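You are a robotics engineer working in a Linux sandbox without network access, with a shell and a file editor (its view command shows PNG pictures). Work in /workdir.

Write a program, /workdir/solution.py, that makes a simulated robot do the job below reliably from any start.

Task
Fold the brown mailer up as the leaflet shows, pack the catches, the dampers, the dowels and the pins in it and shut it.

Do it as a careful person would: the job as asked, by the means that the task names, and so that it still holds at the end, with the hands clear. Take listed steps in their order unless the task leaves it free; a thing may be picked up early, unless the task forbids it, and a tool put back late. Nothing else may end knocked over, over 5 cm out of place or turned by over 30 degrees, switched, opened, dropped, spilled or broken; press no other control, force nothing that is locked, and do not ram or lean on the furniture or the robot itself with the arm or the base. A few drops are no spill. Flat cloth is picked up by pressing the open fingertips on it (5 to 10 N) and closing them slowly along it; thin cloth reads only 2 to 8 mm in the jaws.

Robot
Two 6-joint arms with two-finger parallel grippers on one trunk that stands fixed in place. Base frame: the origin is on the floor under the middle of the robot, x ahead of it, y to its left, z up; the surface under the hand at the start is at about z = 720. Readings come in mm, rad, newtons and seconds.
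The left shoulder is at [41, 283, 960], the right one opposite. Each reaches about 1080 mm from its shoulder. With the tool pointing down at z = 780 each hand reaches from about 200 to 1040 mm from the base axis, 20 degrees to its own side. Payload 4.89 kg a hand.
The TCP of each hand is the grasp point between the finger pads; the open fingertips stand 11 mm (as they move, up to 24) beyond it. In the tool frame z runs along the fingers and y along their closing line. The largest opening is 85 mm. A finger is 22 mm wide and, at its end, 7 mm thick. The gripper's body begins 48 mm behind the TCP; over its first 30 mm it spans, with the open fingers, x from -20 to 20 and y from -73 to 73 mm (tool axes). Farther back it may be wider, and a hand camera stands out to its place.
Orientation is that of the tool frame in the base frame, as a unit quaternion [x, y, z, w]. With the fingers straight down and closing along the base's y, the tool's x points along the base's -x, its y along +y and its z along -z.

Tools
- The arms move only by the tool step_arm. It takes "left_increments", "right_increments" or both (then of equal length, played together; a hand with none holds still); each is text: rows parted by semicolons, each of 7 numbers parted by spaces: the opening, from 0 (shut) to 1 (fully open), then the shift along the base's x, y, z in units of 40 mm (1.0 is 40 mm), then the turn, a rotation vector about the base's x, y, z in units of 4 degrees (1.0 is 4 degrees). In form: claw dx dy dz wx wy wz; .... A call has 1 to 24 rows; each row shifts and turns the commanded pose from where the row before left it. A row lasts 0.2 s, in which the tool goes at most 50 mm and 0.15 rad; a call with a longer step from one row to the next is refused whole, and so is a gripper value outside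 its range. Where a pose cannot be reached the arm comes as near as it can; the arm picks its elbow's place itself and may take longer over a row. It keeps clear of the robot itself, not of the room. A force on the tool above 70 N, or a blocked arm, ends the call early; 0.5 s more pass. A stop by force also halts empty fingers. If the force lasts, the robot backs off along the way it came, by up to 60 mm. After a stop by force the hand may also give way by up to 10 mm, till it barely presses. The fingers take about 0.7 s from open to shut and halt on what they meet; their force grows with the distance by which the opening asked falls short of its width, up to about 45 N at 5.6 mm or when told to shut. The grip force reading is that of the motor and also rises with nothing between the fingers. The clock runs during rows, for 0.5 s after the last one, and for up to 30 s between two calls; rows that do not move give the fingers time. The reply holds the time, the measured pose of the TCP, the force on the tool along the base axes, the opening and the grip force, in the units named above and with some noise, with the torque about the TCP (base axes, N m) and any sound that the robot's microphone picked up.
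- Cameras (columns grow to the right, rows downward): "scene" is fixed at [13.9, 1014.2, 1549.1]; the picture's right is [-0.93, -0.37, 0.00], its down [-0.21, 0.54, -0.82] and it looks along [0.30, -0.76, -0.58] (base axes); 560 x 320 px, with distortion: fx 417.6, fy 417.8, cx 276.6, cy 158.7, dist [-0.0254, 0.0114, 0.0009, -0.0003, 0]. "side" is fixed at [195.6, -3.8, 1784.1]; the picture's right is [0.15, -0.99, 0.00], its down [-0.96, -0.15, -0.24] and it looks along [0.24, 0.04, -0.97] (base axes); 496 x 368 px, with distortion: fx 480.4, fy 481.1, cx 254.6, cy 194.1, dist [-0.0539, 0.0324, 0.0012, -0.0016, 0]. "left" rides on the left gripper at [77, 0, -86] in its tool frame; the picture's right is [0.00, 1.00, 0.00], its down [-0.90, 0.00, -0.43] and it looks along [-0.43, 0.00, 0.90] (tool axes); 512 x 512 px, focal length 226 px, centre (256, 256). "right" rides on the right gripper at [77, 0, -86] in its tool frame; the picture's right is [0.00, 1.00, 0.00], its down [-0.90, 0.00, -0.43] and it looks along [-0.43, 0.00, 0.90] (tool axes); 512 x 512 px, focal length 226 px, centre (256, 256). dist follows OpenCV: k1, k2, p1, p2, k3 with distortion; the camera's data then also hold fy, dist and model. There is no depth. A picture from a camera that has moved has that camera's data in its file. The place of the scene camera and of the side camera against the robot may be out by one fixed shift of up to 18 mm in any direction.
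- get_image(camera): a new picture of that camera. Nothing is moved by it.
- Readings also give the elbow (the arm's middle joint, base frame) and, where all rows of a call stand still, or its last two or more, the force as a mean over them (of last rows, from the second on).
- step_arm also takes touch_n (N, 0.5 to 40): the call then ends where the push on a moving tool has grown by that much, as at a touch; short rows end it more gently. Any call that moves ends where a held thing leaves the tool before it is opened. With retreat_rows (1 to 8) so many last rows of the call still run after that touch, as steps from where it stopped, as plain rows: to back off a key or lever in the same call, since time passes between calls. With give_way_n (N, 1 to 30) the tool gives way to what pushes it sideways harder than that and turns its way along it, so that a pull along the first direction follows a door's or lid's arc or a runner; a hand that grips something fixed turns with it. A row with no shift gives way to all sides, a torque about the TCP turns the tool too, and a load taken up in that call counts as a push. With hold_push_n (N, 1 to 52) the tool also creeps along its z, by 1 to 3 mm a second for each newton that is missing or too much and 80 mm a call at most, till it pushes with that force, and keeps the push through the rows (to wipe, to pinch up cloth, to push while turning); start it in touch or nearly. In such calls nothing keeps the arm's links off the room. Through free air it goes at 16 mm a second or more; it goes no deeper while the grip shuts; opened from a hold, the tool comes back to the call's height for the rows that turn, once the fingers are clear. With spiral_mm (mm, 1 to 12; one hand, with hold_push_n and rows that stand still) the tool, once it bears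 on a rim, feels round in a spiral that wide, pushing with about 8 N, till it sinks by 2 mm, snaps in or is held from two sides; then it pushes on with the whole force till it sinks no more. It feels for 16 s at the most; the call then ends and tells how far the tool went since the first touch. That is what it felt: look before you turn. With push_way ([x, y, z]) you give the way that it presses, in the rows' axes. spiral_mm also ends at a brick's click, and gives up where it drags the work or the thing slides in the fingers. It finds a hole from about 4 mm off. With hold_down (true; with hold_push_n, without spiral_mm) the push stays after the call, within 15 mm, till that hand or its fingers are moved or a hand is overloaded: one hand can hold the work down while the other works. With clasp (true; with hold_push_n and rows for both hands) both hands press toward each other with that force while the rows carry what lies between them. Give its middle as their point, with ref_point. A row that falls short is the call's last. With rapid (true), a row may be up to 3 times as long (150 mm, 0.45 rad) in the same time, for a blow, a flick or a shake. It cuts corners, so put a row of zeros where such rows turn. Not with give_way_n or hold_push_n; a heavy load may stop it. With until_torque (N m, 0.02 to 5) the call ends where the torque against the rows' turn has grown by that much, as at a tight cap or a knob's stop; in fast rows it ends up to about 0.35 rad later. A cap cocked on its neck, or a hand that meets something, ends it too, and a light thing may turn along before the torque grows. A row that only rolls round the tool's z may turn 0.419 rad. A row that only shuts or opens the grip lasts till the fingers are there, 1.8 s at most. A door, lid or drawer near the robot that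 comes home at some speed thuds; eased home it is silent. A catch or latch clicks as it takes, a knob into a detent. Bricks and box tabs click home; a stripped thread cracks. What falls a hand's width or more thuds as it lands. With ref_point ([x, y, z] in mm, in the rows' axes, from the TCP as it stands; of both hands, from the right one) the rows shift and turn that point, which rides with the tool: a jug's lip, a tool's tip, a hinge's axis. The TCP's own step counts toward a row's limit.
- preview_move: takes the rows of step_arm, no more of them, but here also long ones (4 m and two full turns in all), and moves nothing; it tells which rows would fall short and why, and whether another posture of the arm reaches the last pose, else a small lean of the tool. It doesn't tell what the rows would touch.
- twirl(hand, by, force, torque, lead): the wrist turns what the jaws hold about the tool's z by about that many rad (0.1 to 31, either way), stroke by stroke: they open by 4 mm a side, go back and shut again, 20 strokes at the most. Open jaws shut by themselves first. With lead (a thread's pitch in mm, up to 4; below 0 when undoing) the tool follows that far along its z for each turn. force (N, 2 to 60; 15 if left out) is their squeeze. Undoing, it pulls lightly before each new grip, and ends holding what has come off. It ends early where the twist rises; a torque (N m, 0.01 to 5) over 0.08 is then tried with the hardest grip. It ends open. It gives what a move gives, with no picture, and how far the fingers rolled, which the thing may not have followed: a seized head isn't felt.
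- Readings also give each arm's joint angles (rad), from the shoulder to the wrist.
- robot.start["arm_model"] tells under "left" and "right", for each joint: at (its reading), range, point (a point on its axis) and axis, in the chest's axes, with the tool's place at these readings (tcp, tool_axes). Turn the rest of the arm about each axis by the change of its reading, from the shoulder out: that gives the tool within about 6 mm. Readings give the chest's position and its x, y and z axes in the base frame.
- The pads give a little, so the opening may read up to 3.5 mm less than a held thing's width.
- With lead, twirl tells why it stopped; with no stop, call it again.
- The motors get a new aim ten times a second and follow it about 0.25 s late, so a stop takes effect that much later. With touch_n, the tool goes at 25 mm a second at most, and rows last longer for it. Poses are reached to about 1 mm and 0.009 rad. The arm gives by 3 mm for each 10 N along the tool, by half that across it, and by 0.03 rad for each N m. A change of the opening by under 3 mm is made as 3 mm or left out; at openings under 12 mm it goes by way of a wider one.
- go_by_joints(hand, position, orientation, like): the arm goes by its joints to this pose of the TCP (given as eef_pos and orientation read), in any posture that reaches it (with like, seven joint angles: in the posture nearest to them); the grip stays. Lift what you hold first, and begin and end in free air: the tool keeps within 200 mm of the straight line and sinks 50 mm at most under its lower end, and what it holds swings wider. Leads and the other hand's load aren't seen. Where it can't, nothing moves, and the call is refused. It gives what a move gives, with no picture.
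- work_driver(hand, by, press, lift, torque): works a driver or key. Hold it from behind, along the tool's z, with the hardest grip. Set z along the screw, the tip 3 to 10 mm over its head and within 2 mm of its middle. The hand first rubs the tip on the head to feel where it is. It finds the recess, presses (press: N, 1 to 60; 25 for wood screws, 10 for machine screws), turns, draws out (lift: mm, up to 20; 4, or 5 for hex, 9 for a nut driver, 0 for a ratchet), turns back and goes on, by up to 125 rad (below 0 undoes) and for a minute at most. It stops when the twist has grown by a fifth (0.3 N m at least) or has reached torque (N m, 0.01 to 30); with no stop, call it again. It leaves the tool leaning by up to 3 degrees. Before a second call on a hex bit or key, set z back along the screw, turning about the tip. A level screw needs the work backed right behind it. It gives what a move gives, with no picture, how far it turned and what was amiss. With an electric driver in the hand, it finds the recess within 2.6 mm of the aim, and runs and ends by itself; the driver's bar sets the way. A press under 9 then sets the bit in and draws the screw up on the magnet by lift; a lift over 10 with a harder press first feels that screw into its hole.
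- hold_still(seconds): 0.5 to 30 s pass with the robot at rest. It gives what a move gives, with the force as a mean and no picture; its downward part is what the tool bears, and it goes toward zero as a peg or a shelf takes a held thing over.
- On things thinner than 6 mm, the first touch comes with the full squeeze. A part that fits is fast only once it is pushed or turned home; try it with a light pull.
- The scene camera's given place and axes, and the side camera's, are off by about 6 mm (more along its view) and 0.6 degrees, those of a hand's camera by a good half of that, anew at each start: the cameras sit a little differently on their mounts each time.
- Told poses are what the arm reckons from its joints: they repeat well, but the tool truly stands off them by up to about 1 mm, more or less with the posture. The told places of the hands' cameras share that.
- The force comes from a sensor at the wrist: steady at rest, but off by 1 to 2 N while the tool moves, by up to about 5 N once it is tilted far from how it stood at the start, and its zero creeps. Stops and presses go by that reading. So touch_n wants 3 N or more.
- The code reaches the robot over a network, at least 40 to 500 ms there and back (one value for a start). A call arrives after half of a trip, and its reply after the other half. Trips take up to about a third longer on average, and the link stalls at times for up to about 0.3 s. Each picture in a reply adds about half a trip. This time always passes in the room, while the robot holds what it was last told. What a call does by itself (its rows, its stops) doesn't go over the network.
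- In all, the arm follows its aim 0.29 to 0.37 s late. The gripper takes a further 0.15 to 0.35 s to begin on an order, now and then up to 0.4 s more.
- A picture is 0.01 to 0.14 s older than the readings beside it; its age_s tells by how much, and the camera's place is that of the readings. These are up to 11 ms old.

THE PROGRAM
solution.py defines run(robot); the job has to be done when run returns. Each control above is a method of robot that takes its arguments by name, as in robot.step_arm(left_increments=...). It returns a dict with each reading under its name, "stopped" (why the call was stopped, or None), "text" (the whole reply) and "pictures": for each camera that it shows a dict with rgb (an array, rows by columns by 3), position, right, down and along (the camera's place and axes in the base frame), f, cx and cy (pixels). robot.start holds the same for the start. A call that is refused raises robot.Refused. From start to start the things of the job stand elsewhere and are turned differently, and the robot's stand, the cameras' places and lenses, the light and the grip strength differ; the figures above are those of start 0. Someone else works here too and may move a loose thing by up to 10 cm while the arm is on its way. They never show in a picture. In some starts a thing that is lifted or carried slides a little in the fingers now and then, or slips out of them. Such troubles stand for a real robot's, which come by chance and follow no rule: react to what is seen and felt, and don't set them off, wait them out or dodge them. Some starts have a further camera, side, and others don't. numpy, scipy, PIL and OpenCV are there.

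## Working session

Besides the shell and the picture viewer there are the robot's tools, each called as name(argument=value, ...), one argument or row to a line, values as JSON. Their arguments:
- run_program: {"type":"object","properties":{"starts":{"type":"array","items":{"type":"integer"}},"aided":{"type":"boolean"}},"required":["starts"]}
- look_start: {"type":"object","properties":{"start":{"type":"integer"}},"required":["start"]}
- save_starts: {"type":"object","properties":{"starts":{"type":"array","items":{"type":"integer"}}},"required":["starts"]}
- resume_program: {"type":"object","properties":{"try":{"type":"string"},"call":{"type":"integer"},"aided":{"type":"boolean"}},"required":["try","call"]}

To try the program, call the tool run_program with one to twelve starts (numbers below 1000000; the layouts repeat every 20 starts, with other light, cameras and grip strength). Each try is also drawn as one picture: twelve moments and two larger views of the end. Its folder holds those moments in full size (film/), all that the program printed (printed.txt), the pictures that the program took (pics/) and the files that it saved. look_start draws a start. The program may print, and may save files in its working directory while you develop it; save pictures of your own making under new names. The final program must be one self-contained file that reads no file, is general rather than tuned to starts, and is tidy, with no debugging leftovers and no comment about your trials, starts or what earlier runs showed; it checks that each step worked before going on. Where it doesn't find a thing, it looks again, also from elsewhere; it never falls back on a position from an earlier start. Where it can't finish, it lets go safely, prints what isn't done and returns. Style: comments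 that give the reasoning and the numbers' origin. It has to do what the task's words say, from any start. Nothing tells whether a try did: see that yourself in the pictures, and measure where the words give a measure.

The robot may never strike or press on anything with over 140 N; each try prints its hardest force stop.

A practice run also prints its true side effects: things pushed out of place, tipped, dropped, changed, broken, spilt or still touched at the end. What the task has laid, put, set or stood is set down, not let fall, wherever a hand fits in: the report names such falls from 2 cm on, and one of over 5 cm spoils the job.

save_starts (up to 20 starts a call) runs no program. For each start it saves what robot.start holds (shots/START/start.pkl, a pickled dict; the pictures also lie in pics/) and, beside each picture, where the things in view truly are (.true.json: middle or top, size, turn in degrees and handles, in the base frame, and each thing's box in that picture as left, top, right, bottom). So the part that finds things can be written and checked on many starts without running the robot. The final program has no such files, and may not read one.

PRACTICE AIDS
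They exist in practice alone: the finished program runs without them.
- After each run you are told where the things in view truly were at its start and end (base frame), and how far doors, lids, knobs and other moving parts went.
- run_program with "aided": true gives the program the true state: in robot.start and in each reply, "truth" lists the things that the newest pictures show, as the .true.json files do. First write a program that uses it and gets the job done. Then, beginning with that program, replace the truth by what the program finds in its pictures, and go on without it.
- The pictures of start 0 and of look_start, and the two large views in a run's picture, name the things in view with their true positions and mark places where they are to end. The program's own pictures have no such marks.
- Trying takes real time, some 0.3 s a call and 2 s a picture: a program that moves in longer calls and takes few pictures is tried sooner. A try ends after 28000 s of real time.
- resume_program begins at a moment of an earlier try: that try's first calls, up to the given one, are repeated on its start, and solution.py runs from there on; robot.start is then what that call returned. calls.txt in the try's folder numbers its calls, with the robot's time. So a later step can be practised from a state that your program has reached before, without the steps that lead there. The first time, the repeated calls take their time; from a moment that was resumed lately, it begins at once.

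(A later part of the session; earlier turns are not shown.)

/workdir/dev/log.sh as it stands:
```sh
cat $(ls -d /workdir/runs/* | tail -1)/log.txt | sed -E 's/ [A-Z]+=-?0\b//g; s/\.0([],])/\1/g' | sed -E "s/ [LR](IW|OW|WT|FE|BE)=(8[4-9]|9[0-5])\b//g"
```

```bash
cd /workdir; ls; wc src/*
```

```text
__pycache__
dev
pics
runs
shots
solution.py
src
start0
  239  1436 10427 src/a_base.py
  390  2902 21755 src/b_see.py
  286  1890 15724 src/c_lay.py
  425  3264 24220 src/d_fold.py
   31   157  1527 src/e_main.py
    3    69   408 src/log.sh
   13    61   911 src/mk.py
   79   793  5842 src/z_dev.py
 1466 10572 80814 total
```

```bash
cd /workdir; cat src/a_base.py src/mk.py src/log.sh src/z_dev.py
```

```text
"""Fold the brown mailer as its leaflet shows, pack the four cartons in it and shut it.

Lengths are in mm, angles in degrees, forces in newtons. Most moves are given in the mailer's frame: its origin is the
middle of the floor panel, on the table; y runs toward the lid, x to the right of that. Everything is found with the
two hand cameras, which every start has. The sizes of the things and of the gripper were measured in pictures.

Folded card springs back: a crease keeps about 0.58 x (largest angle - 11). So each one is bent well past its goal.
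"""
import math
import re

import cv2
import numpy as np
from scipy.spatial.transform import Rotation

TABLE = 720.0
BOARD = 2.7
# Points of the tool frame by which moves are given.
END = (0, 0, 24)              # the end of the shut fingers
BALL = 3.0                    # the radius to which a fingertip is rounded
TIP = (0, 0, 24 - BALL)       # the middle of that rounding
KNOB = (0, 0, 15)             # the middle of the shut fingers, where they reach their full thickness


class Snag(Exception):
    """A move or a check has failed."""


def need(condition, complaint):
    if not condition:
        raise Snag(complaint)


def sin(a): return math.sin(math.radians(a))
def cos(a): return math.cos(math.radians(a))
def vec(*a): return np.array(a, float)
def polar(r, a): return vec(r * cos(a), r * sin(a))
def wrap(a): return (a + 180) % 360 - 180
def turn_z(a): return np.array([(cos(a), -sin(a), 0), (sin(a), cos(a), 0), (0, 0, 1)])


def attitude(spin, lean_x, lean_y):
    """The tool's axes when it points down with its camera toward azimuth spin, and its body then leans along x and y."""
    upright = np.column_stack([(cos(spin), sin(spin), 0), (sin(spin), -cos(spin), 0), (0, 0, -1)])
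    return Rotation.from_rotvec(np.radians([-lean_y, lean_x, 0])).as_matrix() @ upright


def reach(opening):
    """How far the fingertips stand beyond the TCP. They swing on 57 mm links: 24 mm when shut, 11 mm when open."""
    return math.sqrt(57 ** 2 - (opening / 2 - 6) ** 2) - 32.7


def hand_rods(opening):
    """Rods (one end, other end, radius) in the tool frame that cover the fingers, and those that cover the rest."""
    half, tip = opening / 2, reach(opening)
    fingers = [((0, 0, -62), (0, 0, -70), 24)]
    for s in (-1, 1):
        fingers += [((0, s * (half + 6), tip - 5), (0, s * (half + 6), tip - 38), 14),
                    ((0, s * (half + 14), tip - 46), (0, s * 46, -64), 20),
                    ((0, s * half, tip - 42), (0, s * 13, -60), 19)]
    return fingers, [((-30, 0, -102), (82, 0, -102), 30), ((0, 0, -130), (0, 0, -300), 56)]


def balls(rods, p, R):
    """The rods as rows of balls (middle, radius), with the tool at p and R."""
    return [(p + R @ middle, r) for a, b, r in rods for middle in np.linspace(a, b, int(2 * math.dist(a, b) / r) + 2)]


class Frame:
    """A place and heading on the table top."""

    def __init__(self, x, y, yaw):
        self.origin, self.yaw, self.R, self.state = vec(x, y, TABLE), yaw, turn_z(yaw), dict(x=x, y=y, yaw=yaw)

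    @classmethod
    def of(cls, state): return cls(state['x'], state['y'], state['yaw'])

    def out(self, points): return self.origin + np.asarray(points, float) @ self.R.T
    def into(self, points): return (np.asarray(points, float) - self.origin) @ self.R


BASE = Frame(0, 0, 0)


# ---------------------------------------------------------------- moving the arms

class Hand:
    """Collects a path of commanded poses, one for each row of 0.2 s, till it is run."""

    def __init__(self, rig, name, side):
        self.rig, self.name, self.side = rig, name, side      # side: the sign of the mailer's x on which it works
        self.path, self.angles, self.w, self.point = [], vec(180, 0, 0), self.width, vec(*END)
        self.zero = np.zeros(3)
        self.grey, self.mount = None, np.zeros(6)             # the table's colour in its camera; that camera's error
        self.resync()

    @property
    def width(self): return self.rig.last[self.name + '_width']

    @property
    def other(self): return self.rig.left if self is self.rig.right else self.rig.right

    def pose(self):
        last = self.rig.last
        return vec(*last[self.name + '_eef_pos']), Rotation.from_quat(last[self.name + '_orientation']).as_matrix()

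    def resync(self):
        """Take the measured pose for the commanded one, as the robot does after a stop or on letting go of a load."""
        self.p, self.R = self.sent = self.pose()
        return self.read_angles()

    def read_angles(self):
        axis = np.cross([0, 0, 1], -self.R[:, 2])
        axis *= math.atan2(np.linalg.norm(axis), -self.R[2, 2]) / max(np.linalg.norm(axis), 1e-9)
        x = Rotation.from_rotvec(-axis).apply(self.R[:, 0])
        spin = self.angles[0] + wrap(math.degrees(math.atan2(x[1], x[0])) - self.angles[0])
        self.angles = vec(spin, math.degrees(axis[1]), -math.degrees(axis[0]))
        return self

    def step(self, p, R, w):
        self.p, self.R = p, R
        self.path.append((p, R, w))

    def to(self, frame, place, spin=None, lean=None, w=None, point=None, speed=150, rate=35, steps=None):
        """Take a point of the tool straight to a place; spin and lean are those of attitude(), in this frame.

        The opening w changes at once, or along the way if the number of steps is given."""
        w_before, start, goal = self.w, self.angles, self.angles.copy()
        if w is not None:
            self.w = w
        if point is not None:
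            self.point = vec(*point)
        if spin is not None:
            goal[0] = (spin + frame.yaw) % 360                # the wrist's range has its middle at 180
        if lean is not None:
            goal[1:] = frame.R[:2, :2] @ lean
        a, b = self.p + self.R @ self.point, frame.out(place)
        turn = abs(goal[0] - start[0]) + np.linalg.norm(goal[1:] - start[1:])
        n = steps or max(1, math.ceil(max(np.linalg.norm(b - a) / speed, turn / rate) / .2 - 1e-6))
        for k in range(1, n + 1):
            R = attitude(*(start + (goal - start) * k / n))
            self.step(a + (b - a) * k / n - R @ self.point, R, w_before + (self.w - w_before) * k / n if steps else self.w)
        self.angles = goal
        return self

    def by(self, frame, shift, **how): return self.to(frame, self.aim(frame) + shift, **how)

    def swing(self, frame, pivot, turn, rate=20):
        """Turn the whole hand about a pivot by a rotation vector."""
        pivot, turn, p, R = frame.out(pivot), frame.R @ turn, self.p, self.R
        n = math.ceil(np.linalg.norm(turn) / (.2 * rate))
        for k in range(1, n + 1):
            part = Rotation.from_rotvec(turn * k / n, degrees=True).as_matrix()
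            self.step(pivot + part @ (p - pivot), part @ R, self.w)
        return self.read_angles()

    def wait(self, rows=2, w=None):
        if w is not None:
            self.w = w
        self.path += [(self.p, self.R, self.w)] * rows
        return self

    def run(self, **options):
        self.rig.run(**options)
        return self

    def rest(self):
        """Run the path and two more rows, in which the arm catches up."""
        return self.wait().run()

    def settle(self): return self.rest().resync()

    def rows(self, poses):
        """The text for step_arm. Each row makes up for the rounding of the one before."""
        text = []
        for p, R, w in poses:
            shift = np.round((p - self.sent[0]) / 40, 3)
            twist = np.round(Rotation.from_matrix(R @ self.sent[1].T).as_rotvec(degrees=True) / 4, 3)
            self.sent = self.sent[0] + shift * 40, Rotation.from_rotvec(twist * 4, degrees=True).as_matrix() @ self.sent[1]
            text.append(' '.join('%.3f' % v for v in (min(w / 85, 1), *shift, *twist)))
        return '; '.join(text)

    def aim(self, frame): return frame.into(self.p + self.R @ self.point)

    def at(self, frame):
        p, R = self.pose()
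        return frame.into(p + R @ self.point)

    def raw_force(self):
        last = self.rig.last
        return vec(*last.get(self.name + '_mean force', last[self.name + '_ft_force']))

    def tare(self):
        self.zero = self.raw_force()
        return self

    def force(self, frame): return (self.raw_force() - self.zero) @ frame.R

    def can_reach(self, place, R):
        """The wrist, 290 mm up the tool, has to keep 285 mm from the arm's base and within 920; a margin is added."""
        wrist = place - 290 * R[:, 2]
        return 305 < math.dist(wrist[:2], (60, -420 * self.side)) < 880 and place[0] > 235


class Rig:
    def __init__(self, robot):
        self.robot, self.last, self.clicks = robot, robot.start, 0
        self.hands = self.left, self.right = Hand(self, 'left', -1), Hand(self, 'right', 1)

    def run(self, carrying=False, **options):
        """Play the hands' paths together. A stop raises Snag, unless it is a touch that was asked for."""
        hands = [hand for hand in self.hands if hand.path]
        n = max((len(hand.path) for hand in hands), default=0)
        paths = {hand: hand.wait(n - len(hand.path)).path for hand in hands}
        for hand in hands:
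            hand.path = []
        done = 0
        while done < n:
            for hand in hands: margin(hand, paths[hand][done:done + 24])  #D
            rows = {hand.name + '_increments': hand.rows(paths[hand][done:done + 24]) for hand in hands}
            self.last = self.robot.step_arm(**rows, **options)
            note(self.last)  #D
            why, text = self.last['stopped'], self.last['text']
            self.clicks += sum(line.count('click') for line in text.splitlines() if line.startswith('heard'))
            if why and 'left the tool' in why and not carrying:
                # Card that slides off a finger counts as a thing lost; the rest of the path still holds.
                done += int(re.search(r'in row (\d+)', text).group(1)) - 1
                for hand in hands:
                    hand.sent = hand.pose()
            elif why or 'out of reach' in text:
                for hand in hands:
                    hand.resync()
                need(why and 'touch_n' in options, why or 'a pose was out of reach')
                return
            else:
                done += 24

    def shoot(self, *hands):
        return [Shot(hand, self.robot.get_image(camera=hand.name)['pictures'][hand.name]) for hand in hands or self.hands]
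# mk.py [final] | [from RUN STAGE] [to STAGE]
import sys,glob,pickle,base64,zlib,re,py_compile
a=sys.argv[1:]; P='/workdir/src/'
s=''.join(open(f).read() for f in sorted(glob.glob(P+'[a-e]_*.py')))
if 'final' in a: s=''.join(l for l in s.splitlines(True) if not l.rstrip().endswith('#D'))
else:
    s+=open(P+'z_dev.py').read()+'TRUTHPTS = %r\n'%{k:tuple(map(float,v.round(1))) for k,v in pickle.load(open('/workdir/dev/truthpts.pkl','rb')).items()}
    r=None
    if 'from' in a:
        run,i=a[a.index('from')+1:][:2]; d=sorted(glob.glob('/workdir/runs/%s*'%run))[-1]; raw=open(d+'/cp_%s.pkl'%i,'rb').read()
        r=(int(i),base64.b64encode(zlib.compress(raw))); print('resume',d.split('/')[-1],'call',pickle.loads(raw)[0])
    s+='RESUME = %r\nSTOP = %d\n'%(r,int(a[a.index('to')+1]) if 'to' in a else 99)
open('/workdir/solution.py','w').write(s); py_compile.compile('/workdir/solution.py',doraise=True)
# log.sh [RUN-prefix] [v] : logs of the last (or given) run; without v only what is unusual
r=${1:-$(ls /workdir/runs | tail -1 | cut -d_ -f1)}
for d in /workdir/runs/${r}*; do echo "--- $(basename $d)"; sed -E 's/\.0?([], ])/\1/g; s/([^ ])  +/\1 /g; s/\[ +/[/g' $d/log.txt | if [ -n "$2" ]; then cat; else grep -vE "^  [lr] |^== |left the tool|click, click|^grip|^sag|^shows .* (1|0.[5-9])|touch"; fi; done

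# ================================================================ DEV
import pickle, base64, zlib, time, traceback
_log = open('log.txt', 'w')
def print(*a):
    _log.write(' '.join(('%.1f' % x if isinstance(x, float) else str(x)) for x in a) + '\n'); _log.flush()
np.set_printoptions(suppress=True, precision=1, linewidth=200)
CALLS = [0]; SEEN = {}; NEW = set(); AIDED = [False]; NPIC = [0]
class Spy:
    def __init__(self, robot): self.robot = robot; self.start = robot.start; self.Refused = robot.Refused
    def step_arm(self, **k): CALLS[0] += 1; NEW.clear(); return self.robot.step_arm(**k)
    def get_image(self, **k):
        CALLS[0] += 1; r = self.robot.get_image(**k); t = r.get('truth') or []
        for x in (t['things'] if isinstance(t, dict) else t): SEEN[x['name']] = x; NEW.add(x['name']); AIDED[0] = True
        return r
def note(r):
    odd = [l for l in r['text'].split('\n') if l and not l.startswith(('t:', 'left_', 'right_', 'chest', 'left joints', 'right joints', 'stops so'))]
    if odd: print('NOTE #%d' % CALLS[0], re.sub(r'; the commanded pose.*?("|\')', '', str(odd)).replace('the force on the tool changed by as much as was asked', 'touch').replace('stopped in row ', 'r')[:160])
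def short(n): return ''.join(w[0] for w in n.replace('brown mailer ', '').split()).upper()
def abbr(k): return k[0].upper() + k[1] if isinstance(k, str) else 'LR'[k[1] > 0] + ''.join(w[0] for w in k[0].split())
def true_pose():
    a = []; b = []
    for (n, k), p in TRUTHPTS.items():
        t = SEEN.get(('brown mailer ' + n).strip())
        if t and t['name'] in NEW and ((n, k) == ('', 'centre') or k == 'pivot' and n.endswith(('outer wall', 'front wall', 'back wall')) or FLAT[0]):
            q = t['handles'][0] if k == 'h' else t[k]; a.append(complex(*p)); b.append(complex(*q[:2]))
    m = SEEN.get('brown mailer')
    if len(a) < 3: return m and m['name'] in NEW and (*m['centre'][:2], m['yaw'])
    a = np.array(a); b = np.array(b); r = ((b - b.mean()) * np.conj(a - a.mean())).sum(); r /= abs(r); o = b.mean() - r * a.mean()
    return o.real, o.imag, np.degrees(np.angle(r))
FLAT = [True]; LASTEST = {}; LASTTRU = {}
def trace(job, tag, tally, shots, state=None):
    q = state or job.state; FLAT[0] = not any(v for k, v in q.items() if k not in ('x', 'y', 'yaw'))
    t = true_pose() if AIDED[0] else None
    err = t and vec(*Frame(*t).into(Frame.of(q).origin)[:2], wrap(q['yaw'] - t[2]))
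    est = ' '.join('%s%.0f' % (abbr(k), v) for k, v in q.items() if k not in ('x', 'y', 'yaw') and abs(v) > 6 and v != 90 and abs(v - LASTEST.get(k, 0)) > 5); LASTEST.update(q)
    tru = ' '.join('%s%.0f' % (short(n), SEEN[n]['now']) for n in sorted(NEW) if abs(SEEN[n].get('now', 0) - LASTTRU.get(n, 0)) > 3); LASTTRU.update({n: SEEN[n].get('now', 0) for n in NEW})
    print('#%d' % CALLS[0], tag, vec(q['x'], q['y'], q['yaw']), 'ag %.2f' % agreement(tally), '' if err is None else err, est, tru and '| ' + tru)
    ims = []
    for sh in shots[-4:]:
        im = sh.rgb.copy(); im[~sh.seen] = im[~sh.seen] * .7 + (0, 0, 40)
        for o in MAILER.outlines(q): cv2.polylines(im, [np.round(16 * np.clip(sh.project(o), -2000, 2000)).astype('i4')], True, (0, 255, 255), 1, cv2.LINE_AA, 4)
        ims.append(im[:400])
    cv2.imwrite('fit_%03d.jpg' % CALLS[0], np.hstack(ims)[:, :, ::-1])
    pickle.dump((q, [(sh.hand.name, sh.hand.mount, sh.hand.grey, sh.position, sh.axes, sh.f, cv2.imencode('.png', sh.rgb)[1], np.packbits(sh.seen)) for sh in shots], {n: SEEN[n] for n in NEW}), open('fit_%03d.pkl' % CALLS[0], 'wb'))
def trace_carton(job, c):
    t = SEEN.get(c.name) if c.name in NEW else None
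    print('#%d' % CALLS[0], c.name, vec(c.state['x'], c.state['y'], c.state['yaw']), 'q %.2f %.2f' % c.quality, vec(*c.frame.into(t['centre']), wrap(t['yaw'] - c.state['yaw']), t['tilt']) if t else '')
def rep(h, X, tag=''):
    print('  ' + h.name[0], tag, h.at(X) - h.aim(X), 'F', h.force(X).round(), h.width)
def dump(o):
    if isinstance(o, (Hand, Frame, Table, Carton)): return (type(o).__name__, {k: dump(v) for k, v in vars(o).items() if k not in ('rig', 'label', 'probes')})
    return o
def checkpoint(job, i, name):
    print('== %d' % i, name, 'at call', CALLS[0])
    d = {k: dump(v) for k, v in vars(job).items() if k not in ('rig', 'left', 'right', 'hands', 'cartons', 'holder')}
    pickle.dump((CALLS[0], d, [dump(h) for h in job.hands], [c.state for c in job.cartons], job.holder and job.holder.name), open('cp_%d.pkl' % i, 'wb'))
def restore(job):
    if not RESUME: return 0
    AIDED[0] = 'truth' in job.rig.last
    def make(o):
        if isinstance(o, tuple) and o and o[0] in ('Frame', 'Table'):
            x = object.__new__(globals()[o[0]]); vars(x).update({k: make(v) for k, v in o[1].items()}); return x
        return o
    CALLS[0], d, hands, cs, holder = pickle.loads(zlib.decompress(base64.b64decode(RESUME[1])))
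    vars(job).update({k: make(v) for k, v in d.items()})
    for h, (_, v) in zip(job.hands, hands): vars(h).update(v)
    for c, s in zip(job.cartons, cs): c.state = s
    job.holder = holder and getattr(job, holder)
    return RESUME[0]
def peek(job, tag, *cams):
    if not AIDED[0]: return
    job.rig.run()
    for c in cams or ('side' if 'side' in job.rig.robot.start['pictures'] else 'scene',): job.rig.robot.get_image(camera=c)
    FLAT[0] = job.state.get('back', 0) < 5; t = true_pose()
    print('#%d' % CALLS[0], tag, t and vec(*job.box.into((t[0], t[1], 720))[:2], wrap(t[2] - job.box.yaw)), ' '.join('%s%.0f' % (short(n), SEEN[n]['now']) for n in sorted(NEW) if abs(SEEN[n].get('now', 0) - LASTTRU.get(n, 0)) > 1.5)); LASTTRU.update({n: SEEN[n].get('now', 0) for n in NEW})
def margin(hand, poses):
    m = min(math.dist((p - 266 * R[:, 2])[:2], (60, -420 * hand.side)) for p, R, w in poses)
    if m < 297: print('TIGHT #%d' % (CALLS[0] + 1), hand.name, m)
```

```bash
cd /workdir; cat src/b_see.py
```

```text
# ---------------------------------------------------------------- what the things look like

class Shape:
    """Flat panels joined by hinges. A state is a dict: x, y, yaw and the fold angle of any panel, in degrees."""

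    def __init__(self, panels, height, thickness):
        # panels: name -> (parent, a point of the hinge, the way from the hinge into the panel, anticlockwise outline)
        self.panels, self.height, self.thickness = panels, height, thickness
        rim, face = [], []
        for i, (_, _, _, outline) in enumerate(panels.values()):
            outline = np.array(outline, float)
            for a, b in zip(outline, np.roll(outline, -1, 0)):
                length = np.linalg.norm(b - a)
                n = int(length // 6)
                rim += [(i, *(a + (b - a) * (k + .5) / n), *(b - a) / length) for k in range(n)]
            low, high = outline.min(0), outline.max(0)
            face += [(i, x, y) for x in np.arange(low[0] + 6, high[0], 18) for y in np.arange(low[1] + 6, high[1], 18)
                     if cv2.pointPolygonTest(outline.astype('f4'), (x, y), True) > 2]
        rim, face = np.array(rim), np.array(face)
        self.rim_panel, self.face_panel = rim[:, 0].astype(int), face[:, 0].astype(int)
        self.rim, self.along, self.face = flat(rim[:, 1:3]), flat(rim[:, 3:]), flat(face[:, 1:])

    def frames(self, state):
        """For each panel the rotation and shift from the flat blank into the base frame."""
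        found = {None: (turn_z(state['yaw']), vec(state['x'], state['y'], TABLE + self.height + state.get('z', 0)))}
        for name, (parent, hinge, (u, v), _) in self.panels.items():
            R, t = found[parent]
            angle = state.get(name, 0)
            if angle:
                K = np.array([(0, 0, -u), (0, 0, -v), (u, v, 0)])
                turned = R @ (np.eye(3) + sin(angle) * K + (1 - cos(angle)) * K @ K)
                R, t = turned, t + (R - turned)[:, :2] @ hinge
            found[name] = R, t
        return [np.array(part) for part in zip(*(found[name] for name in self.panels))]

    def place(self, state, panel, points):
        R, t = self.frames(state)
        return np.einsum('nij,nj->ni', R[panel], points) + t[panel]

    def outlines(self, state):
        return [flat(outline) @ R.T + t for R, t, (_, _, _, outline) in zip(*self.frames(state), self.panels.values())]


def flat(points): return np.pad(np.asarray(points, float), ((0, 0), (0, 1)))
def rectangle(x0, x1, y0, y1): return [(x0, y0), (x1, y0), (x1, y1), (x0, y1)]


def mirror(outline, sx, sy=1):
    return [(sx * x, sy * y) for x, y in outline][::sx * sy]


def mailer_panels():
    """The blank, measured in close pictures. Its origin is the middle of the floor, y runs toward the lid."""
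    flap = [(82.5, 213.6), (82.5, 242), (79.6, 252), (72.5, 259.8), (61.5, 263.7)]
    notch = [(-10.5 * cos(a), -109.3 + 10.5 * sin(a)) for a in range(0, 181, 30)]
    panels = {'floor': (None, (0, 0), (0, 0), rectangle(-98, 98, -54, 54)),
              'front': ('floor', (0, -54), (0, -1), notch + [(95, -109.3), (95, -54), (-95, -54), (-95, -109.3)]),
              'back': ('floor', (0, 54), (0, 1), rectangle(-95, 95, 54, 109)),
              'lid': ('back', (0, 109), (0, 1), rectangle(-87, 87, 109, 213.6)),
              'flap': ('lid', (0, 213.6), (0, 1), flap + mirror(flap, -1))}
    ear = [(95, 57), (144.5, 57), (144.5, 92), (119.7, 105.9), (95, 107.6)]
    wing = [(87, 111.5), (100.8, 116.2), (112.9, 126.4), (125.5, 143.6), (132.9, 157.3), (132.9, 192.5), (87, 208.1)]
    inner = [(213, 19), (215.4, 21), (215.4, 36), (213, 38), (213, 48.8), (160, 51.8)]
    for s in (-1, 1):
        for name, parent, hinge, outline in (
                ('front ear', 'front', 95, mirror(ear, 1, -1)),
                ('back ear', 'back', 95, ear),
                ('outer', 'floor', 98, rectangle(98, 153.3, -55.5, 55.5)),
                ('top', ('outer', s), 153.3, rectangle(153.3, 160, -52, 52)),
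                ('inner', ('top', s), 160, mirror(inner, 1, -1) + inner),
                ('wing', 'lid', 87, wing)):
            panels[name, s] = parent, (s * hinge, 0), (s, 0), mirror(outline, s)
    return panels


MAILER = Shape(mailer_panels(), BOARD / 2, BOARD)
# Colours as (log red/green, log green/blue) after the grey table is made neutral.
BROWN = vec(.22, .31)


# ---------------------------------------------------------------- pictures

class Shot:
    """A picture of a hand's camera, with the robot's own parts masked out."""

    def __init__(self, hand, picture):
        self.hand, self.position = hand, vec(*picture['position'])
        self.axes = np.array([picture['right'], picture['down'], picture['along']], float)
        self.f, self.centre = picture['f'], vec(picture['cx'], picture['cy']) - .5
        rgb = cv2.GaussianBlur(picture['rgb'].astype('f4'), (0, 0), .6) + 2
        self.size = rgb.shape[1::-1]
        self.seen = ~self.robot_mask()
        if hand.grey is None:
            # Most of the first picture is table.
            pixels = rgb[self.seen]
            hand.grey = np.median(pixels[np.ptp(pixels, axis=1) < .25 * pixels.max(1)], 0)
        r, g, b = cv2.split(np.log(rgb / hand.grey))
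        self.colour, self.light = np.dstack([r - g, g - b]), np.minimum(np.minimum(r, g), b)
        self.card = self.tinted(BROWN)
        self.rgb = picture['rgb']  #D

    def robot_mask(self):
        u, v = np.meshgrid(np.arange(1.5, self.size[0], 4), np.arange(1.5, self.size[1], 4))
        rays = np.dstack([(u - self.centre[0]) / self.f, (v - self.centre[1]) / self.f, np.ones_like(u)]) @ self.axes
        rays /= np.linalg.norm(rays, axis=2, keepdims=True)
        mask = np.zeros(u.shape, bool)
        hand, other = self.hand, self.hand.other
        p, R = other.pose()
        forearm = (0, 0, -310), (hand.rig.last[other.name + '_elbow'] - p) @ R, 110
        parts = balls(hand_rods(hand.width)[0], *hand.pose()) + balls(sum(hand_rods(other.width), [forearm]), p, R)
        for middle, radius in parts:
            d = middle - self.position
            mask |= rays @ d > math.sqrt(max(d @ d - radius ** 2, 1))
        return cv2.resize(mask.astype('u1'), self.size, interpolation=cv2.INTER_NEAREST) > 0

    def tinted(self, colour):
        """0 for grey, 1 for this colour, and 0 again for other hues or a far stronger tint."""
        strength = self.colour @ colour / (colour @ colour)
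        astray = np.abs(self.colour @ (-colour[1], colour[0])) / (colour @ colour)
        return (np.clip(strength, 0, 1) * np.clip(4 - 5 * astray, 0, 1) * np.clip(5 - 2 * strength, 0, 1)).astype('f4')

    def project(self, points):
        mount = self.hand.mount
        d = ((points - self.position) @ self.axes.T - mount[:3]) @ cv2.Rodrigues(np.radians(mount[3:]))[0]
        return self.centre + self.f * d[..., :2] / np.maximum(d[..., 2:], 1)

    def silhouette(self, shape, state):
        covered = np.zeros(self.size[::-1], 'f4')
        for outline in shape.outlines(state):
            cv2.fillPoly(covered, [np.round(16 * np.clip(self.project(outline), -3000, 3000)).astype('i4')], 1, shift=4)
        return covered

    def sample(self, image, pixels):
        """The image at these pixels, and whether each of them is in free view."""
        rows = pixels.reshape(-1, pixels.shape[-2], 2).astype('f4')
        values = cv2.remap(image, rows, None, cv2.INTER_LINEAR)
        seen = cv2.remap(self.seen.astype('u1'), rows, None, cv2.INTER_NEAREST) > 0
        return values.reshape(pixels.shape[:-1] + image.shape[2:]), seen.reshape(pixels.shape[:-1])


def match_edges(shape, state, shot, image, span):
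    """Follow the shape's silhouette and look, up to span pixels to either side, for where the image falls from 1 to 0.

    Gives for each silhouette point in view its index, its place on the panel, its normal in the picture,
    the edge's place along that normal and whether an edge is there at all."""
    half, index = vec(0, 0, shape.thickness / 2), shape.rim_panel
    upper, lower, ahead = (shot.project(shape.place(state, index, shape.rim + d)) for d in (half, -half, half + shape.along))
    normal = (ahead - upper)[:, ::-1] * (1, -1)
    normal /= np.linalg.norm(normal, axis=1, keepdims=True) + 1e-9
    # Either face of the board may form the silhouette, and to either side when a panel is seen edge on.
    k = np.tile(np.arange(len(index)), 2)
    normal = np.vstack([normal, -normal])
    face = np.where(((upper - lower)[k] * normal).sum(1) >= 0, 1, -1)[:, None]
    start = np.where(face > 0, upper[k], lower[k])
    hidden, seen = shot.sample(shot.silhouette(shape, state), start[:, None] + vec(2, 4, -2)[:, None] * normal[:, None])
    keep = seen.all(1) & (hidden[:, :2].max(1) < .1)
    if not keep.any():
        return None
    k, normal, face, start = k[keep], normal[keep], face[keep], start[keep]
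    offsets = np.arange(-span - 2.5, span + 2.6, .5)
    profile, seen = shot.sample(image, start[:, None] + offsets[:, None] * normal[:, None])
    windows = np.lib.stride_tricks.sliding_window_view
    fall = windows(profile, 11, 1) @ vec(1, 1, 1, 1, 1, 0, -1, -1, -1, -1, -1) / 5 * windows(seen, 11, 1).all(2)
    best = np.argmax(fall - .25 * np.abs(offsets[5:-5]) / span, 1)
    around = windows(profile, 11, 1)[np.arange(len(k)), best]
    inside, outside = around[:, :2].mean(1), around[:, -2:].mean(1)
    # The area under the fall places it to a fraction of a pixel.
    share = np.clip((around - outside[:, None]) / np.maximum(inside - outside, .1)[:, None], 0, 1)
    edge = offsets[5:-5][best] + .5 * (share.sum(1) - 5.5)
    found = (fall[np.arange(len(k)), best] > .35) & (outside < .5)
    return k, shape.rim[k] + face * half, normal, (start * normal).sum(1) + edge, found


def fit(shape, state, slack, shots, images, spans=(12, 7, 4, 3), calibrate=0):
    """Move the shape till its silhouette lies on the pictures' edges; slack gives the spread expected of each entry.

    The cameras' errors on their mounts are found too if calibrate, the share of them still in doubt, is not 0.
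    Returns the state and, for each panel, how many silhouette points are in view and how many of them lie on an edge."""
    names = list(slack)
    hands = list(dict.fromkeys(shot.hand for shot in shots)) if calibrate else []
    values = prior = np.concatenate([[state.get(n, 0) for n in names]] + [hand.mount for hand in hands])
    # The mounts are off by about 4 mm and 0.4 degrees.
    spread = vec(*slack.values(), *np.tile(calibrate * vec(4, 4, 4, .4, .4, .4), len(hands)))

    def adopt(values):
        for hand, mount in zip(hands, values[len(names):].reshape(-1, 6)):
            hand.mount = mount
        return {**state, **dict(zip(names, values))}

    def misses(values):
        now = adopt(values)
        return np.concatenate([(shot.project(shape.place(now, shape.rim_panel[k], points)) * normal).sum(1) - edge
                               for shot, (k, points, normal, edge, _) in matches])

    for span in spans:
        matches = [(shot, match_edges(shape, adopt(values), shot, image, span)) for shot, image in zip(shots, images)]
        matches = [(shot, match) for shot, match in matches if match]
        if not matches:
            return state, {name: (0, 0) for name in shape.panels}
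        found = np.concatenate([match[4] for _, match in matches])
        miss = misses(values)
        slopes = np.column_stack([(misses(values + step) - miss) / .02 for step in .02 * np.eye(len(values))])
        change = np.zeros(len(values))
        for _ in range(8):
            # Neighbouring points err together, so each counts as good to 1.5 px only. Stray ones fade out.
            weight = found / (1 + ((miss + slopes @ change) / (span / 4)) ** 2) ** 2 / 1.5 ** 2
            change = -np.linalg.solve(slopes.T * weight @ slopes + np.diag(spread ** -2),
                                      slopes.T * weight @ miss + (values - prior) / spread ** 2)
        values = values + change
    on_edge = found & (np.abs(misses(values)) < 2)
    panel = np.concatenate([shape.rim_panel[match[0]] for _, match in matches])
    return adopt(values), {name: ((panel == i).sum(), on_edge[panel == i].sum()) for i, name in enumerate(shape.panels)}


def agreement(tally, names=None):
    """The share of the silhouette that the pictures bear out; a few points alone prove little."""
    seen, on_edge = np.sum([tally[name] for name in names or tally], 0)
    return float(on_edge / (seen + 2))


def search(points, worth, poses):
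    """The pose (x, y, yaw) at which the points score best. worth(world points) gives each point's score."""
    best = -np.inf, None
    for yaw in poses[2]:
        shifts = np.stack(np.meshgrid(poses[0], poses[1], [TABLE]), -1).reshape(-1, 1, 3)
        score = worth(points @ turn_z(yaw).T + shifts).mean(1)
        k = score.argmax()
        best = max(best, (score[k], dict(x=shifts[k, 0, 0], y=shifts[k, 0, 1], yaw=yaw)), key=lambda b: b[0])
    return best


def around(middle, span, step): return middle + np.arange(-span, span + step / 2, step)


def search_mailer(shots, state, span, turn):
    """Where the mailer, folded as in state, covers most brown: first coarsely, then finely."""
    points = MAILER.place({**state, 'x': 0, 'y': 0, 'yaw': 0}, MAILER.face_panel, MAILER.face) - (0, 0, TABLE)

    def worth(world):
        return merged(shots, [shot.card for shot in shots], world, .5)

    for span, step, turn, turn_step, every in ((span, 20, turn, 10, 2), (20, 4, 8, 2, 1)):
        poses = around(state['x'], span, step), around(state['y'], span, step), around(state['yaw'], turn, turn_step)
        state = {**state, **search(points[::every], worth, poses)[1]}
    return state


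def scan_fold(shots, state, name, angles):
    """The angle of one crease at which the mailer's silhouette takes in most brown and least else."""
    gains = [(shot.card - .5) * shot.seen for shot in shots]

    def worth(angle):
        # Where the pictures can't tell, the expected angle stays: each degree from it costs a pixel.
        return sum((shot.silhouette(MAILER, {**state, name: angle}) * gain).sum()
                   for shot, gain in zip(shots, gains)) - .5 * abs(angle - state.get(name, 0))

    return max(angles, key=worth)


class Carton:
    """A coloured carton. Its top bears a white label, which leaves a coloured stripe along one long side."""
    HEIGHT, STRIPE = 18, .28

    def __init__(self, name, length, width, colour, slot):
        self.name, self.length, self.width, self.colour, self.slot = name, length, width, vec(*colour), slot
        x, y, border = length / 2, width / 2, width * (.5 - self.STRIPE)
        self.label = Shape({'label': (None, (0, 0), (0, 0), rectangle(-x, x, -y, border))}, self.HEIGHT, 0)
        row = np.linspace(4 - x, x - 4, 7)
        self.probes = vec(*[(u, v, self.HEIGHT) for v in (3 - y, -2, border - 3, (y + border) / 2, -4 - y) for u in row],
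                          *[(s * (x + 4), v, self.HEIGHT) for s in (-1, 1) for v in (4 - y, -2, border - 3)],
                          *[(u, -4 - y, 0) for u in row])
        self.state = None

    @property
    def frame(self): return Frame.of(self.state)

    def find(self, shots, grid, z=0):
        """Look for the carton among these places (x, y); z is the height that it stands on."""
        tints = [shot.tinted(self.colour) for shot in shots]
        tops = flat(grid) + (0, 0, TABLE + z + self.HEIGHT)
        strength = merged(shots, [cv2.GaussianBlur(np.maximum(2 * t - 1, 0), (0, 0), 3) for t in tints], tops[None])[0]
        for _ in range(3):
            k = strength.argmax()
            if strength[k] > .05 and self.examine(shots, tints, tops[k], z):
                return True
            strength[np.linalg.norm(tops - tops[k], axis=1) < 45] = 0
        return False

    def shows(self, shots, frame):
        """Is the carton's stripe seen on the mailer's floor, within 12 mm of this frame and either way round?"""
        tints, (x, y, _) = [shot.tinted(self.colour) for shot in shots], frame.origin
        poses = around(x, 12, 2), around(y, 12, 2), [frame.yaw, frame.yaw + 180]
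        score = search(self.probes[21:28] + (0, 0, BOARD), lambda world: merged(shots, tints, world), poses)[0]
        print('shows', self.name, '%.2f' % score)  #D
        return score > .2

    def examine(self, shots, tints, top, z):
        patch = top + flat(lattice(-60, 60, -60, 60, 4))
        views = []
        for shot, tint in zip(shots, tints):
            light, seen = shot.sample(shot.light, shot.project(patch))
            if seen.mean() > .5:
                # The label is an eighth of the patch, and what lies round it more than half.
                low, high = np.percentile(light[seen], (50, 95))
                views.append((shot, tint, np.clip((shot.light - low) / max(high - low, .2), 0, 1).astype('f4')))
        if not views:
            return False
        shots, tints, whites = zip(*views)

        def worth(world):
            white = 2 * merged(shots, whites, world, .5) - 1
            tint = np.minimum(3 * merged(shots, tints, world, 1 / 3) - 1, 1)      # white print thins the stripe's colour
            # A coloured side may pass for the stripe, but it can't cover both probes beyond the label's other edge.
            beyond = np.minimum(tint[:, 28:35], tint[:, 41:])
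            return np.hstack([white[:, :21], 2 * tint[:, 21:28], -white[:, 28:41], -beyond])

        probes = self.probes + (0, 0, z)
        state = search(probes, worth, (around(top[0], 36, 4), around(top[1], 36, 4), around(0, 180, 10)))[1]
        state, tally = fit(self.label, {**state, 'z': z}, dict(x=5, y=5, yaw=8), shots, whites, (5, 3, 3))
        # The same label would fit a carton turned half round; now that it's placed well, let the stripe decide.
        x, y, _ = Frame.of(state).out((0, -self.STRIPE * self.width, 0))
        score, state = max(search(probes, worth, ([state['x']], [state['y']], [state['yaw']])),
                           search(probes, worth, ([x], [y], [state['yaw'] + 180])), key=lambda found: found[0])
        self.quality = score, agreement(tally)  #D
        if score > .45 and agreement(tally) > .45:
            self.state = state
            return True
        return False


def lattice(x0, x1, y0, y1, step):
    return np.stack(np.meshgrid(np.arange(x0, x1 + 1, step), np.arange(y0, y1 + 1, step), indexing='ij'), -1).reshape(-1, 2)


def merged(shots, images, world, unseen=0):
    """The mean over the shots that see each point."""
    samples = [shot.sample(image, shot.project(world)) for shot, image in zip(shots, images)]
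    count = sum(seen.astype(int) for _, seen in samples)
    return np.where(count, sum(value * seen for value, seen in samples) / np.maximum(count, 1), unseen)


class Table:
    """The table's front and side edges and the leaflet's foot, from a view of the table top from above."""

    def __init__(self, shots):
        xs, ys = np.arange(150, 1150, 3.), np.arange(-750, 750, 3.)
        world = np.stack(np.meshgrid(xs, ys, [TABLE], indexing='ij'), -1)[:, :, 0]
        views = [shot.sample(shot.light, shot.project(world)) for shot in shots]
        light = np.ma.array([v for v, _ in views], mask=[~seen for _, seen in views])

        def first_line(places, steps):
            # An edge shows in the same place all along its length; the median passes over things and specks.
            strength = np.ma.median(np.abs(np.ma.mean(steps, 0)), 1).filled(0)
            strong = strength > max(.035, 4 * np.median(strength[:15]))
            return places[strong.argmax()] if strong.any() else places[-1]

        near = np.flatnonzero(xs < 650)[:0:-1]
        self.front = first_line(xs[near], (light[:, near + 1] - light[:, near - 1])[:, :, np.abs(ys) < 500])
        band = light[:, (xs > self.front + 20) & (xs < self.front + 350)].swapaxes(1, 2)
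        outward = np.flatnonzero(ys > 400)[:-1], np.flatnonzero(ys < -400)[:0:-1]
        self.left, self.right = (first_line(ys[k], band[:, k + 1] - band[:, k - 1]) for k in outward)

        # The leaflet leans back on its white lower border: a line with white just behind it and none just before.
        whites = [np.clip((shot.light - .2) / .3, 0, 1).astype('f4') for shot in shots]
        probes = vec(*[(u, v, 0) for u in (6, -6) for v in np.linspace(-200, 200, 14)], *[(6, v, 0) for v in (-240, -222, 222, 240)])
        signs = np.repeat((1, -1, -1), (14, 14, 4))

        def worth(world): return signs * (2 * merged(shots, whites, world, .5) - 1)

        foot = search(probes, worth, (around(self.front + 450, 170, 7), around(0, 300, 50), around(0, 24, 3)))[1]
        score, foot = search(probes, worth, (around(foot['x'], 16, 2), around(foot['y'], 60, 10), around(foot['yaw'], 3, 1)))
        self.leaflet, self.found = Frame.of(foot), bool(score > .45 and self.front > 160)
        self.dbg = score, foot  #D

    def gap(self, points):
        """How far each point is from the leaflet and from what lies behind it."""
        x, y, z = np.moveaxis(self.leaflet.into(points), -1, 0)
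        # It is 420 wide (its ends are known to about 20), and goes back by 0.5 for each mm of height.
        x, y = (.5 * z - x) * np.where(z > 5, .9, 1), np.abs(y) - 230
        return np.minimum(np.maximum(x, y), 0) + np.hypot(np.maximum(x, 0), np.maximum(y, 0))

    def places(self, step, margin=0):
        return lattice(self.front + margin, self.front + 600, self.right + margin, self.left - margin, step)


def make_cartons():
    return [Carton('catches', 66, 38, (-.56, .54), (-35, -18)), Carton('dampers', 70, 36, (-.42, -.51), (-33, 24)),
            Carton('dowels', 56, 38, (1.04, .13), (40, -18)), Carton('pins', 52, 36, (.21, 1.1), (42, 24))]
```

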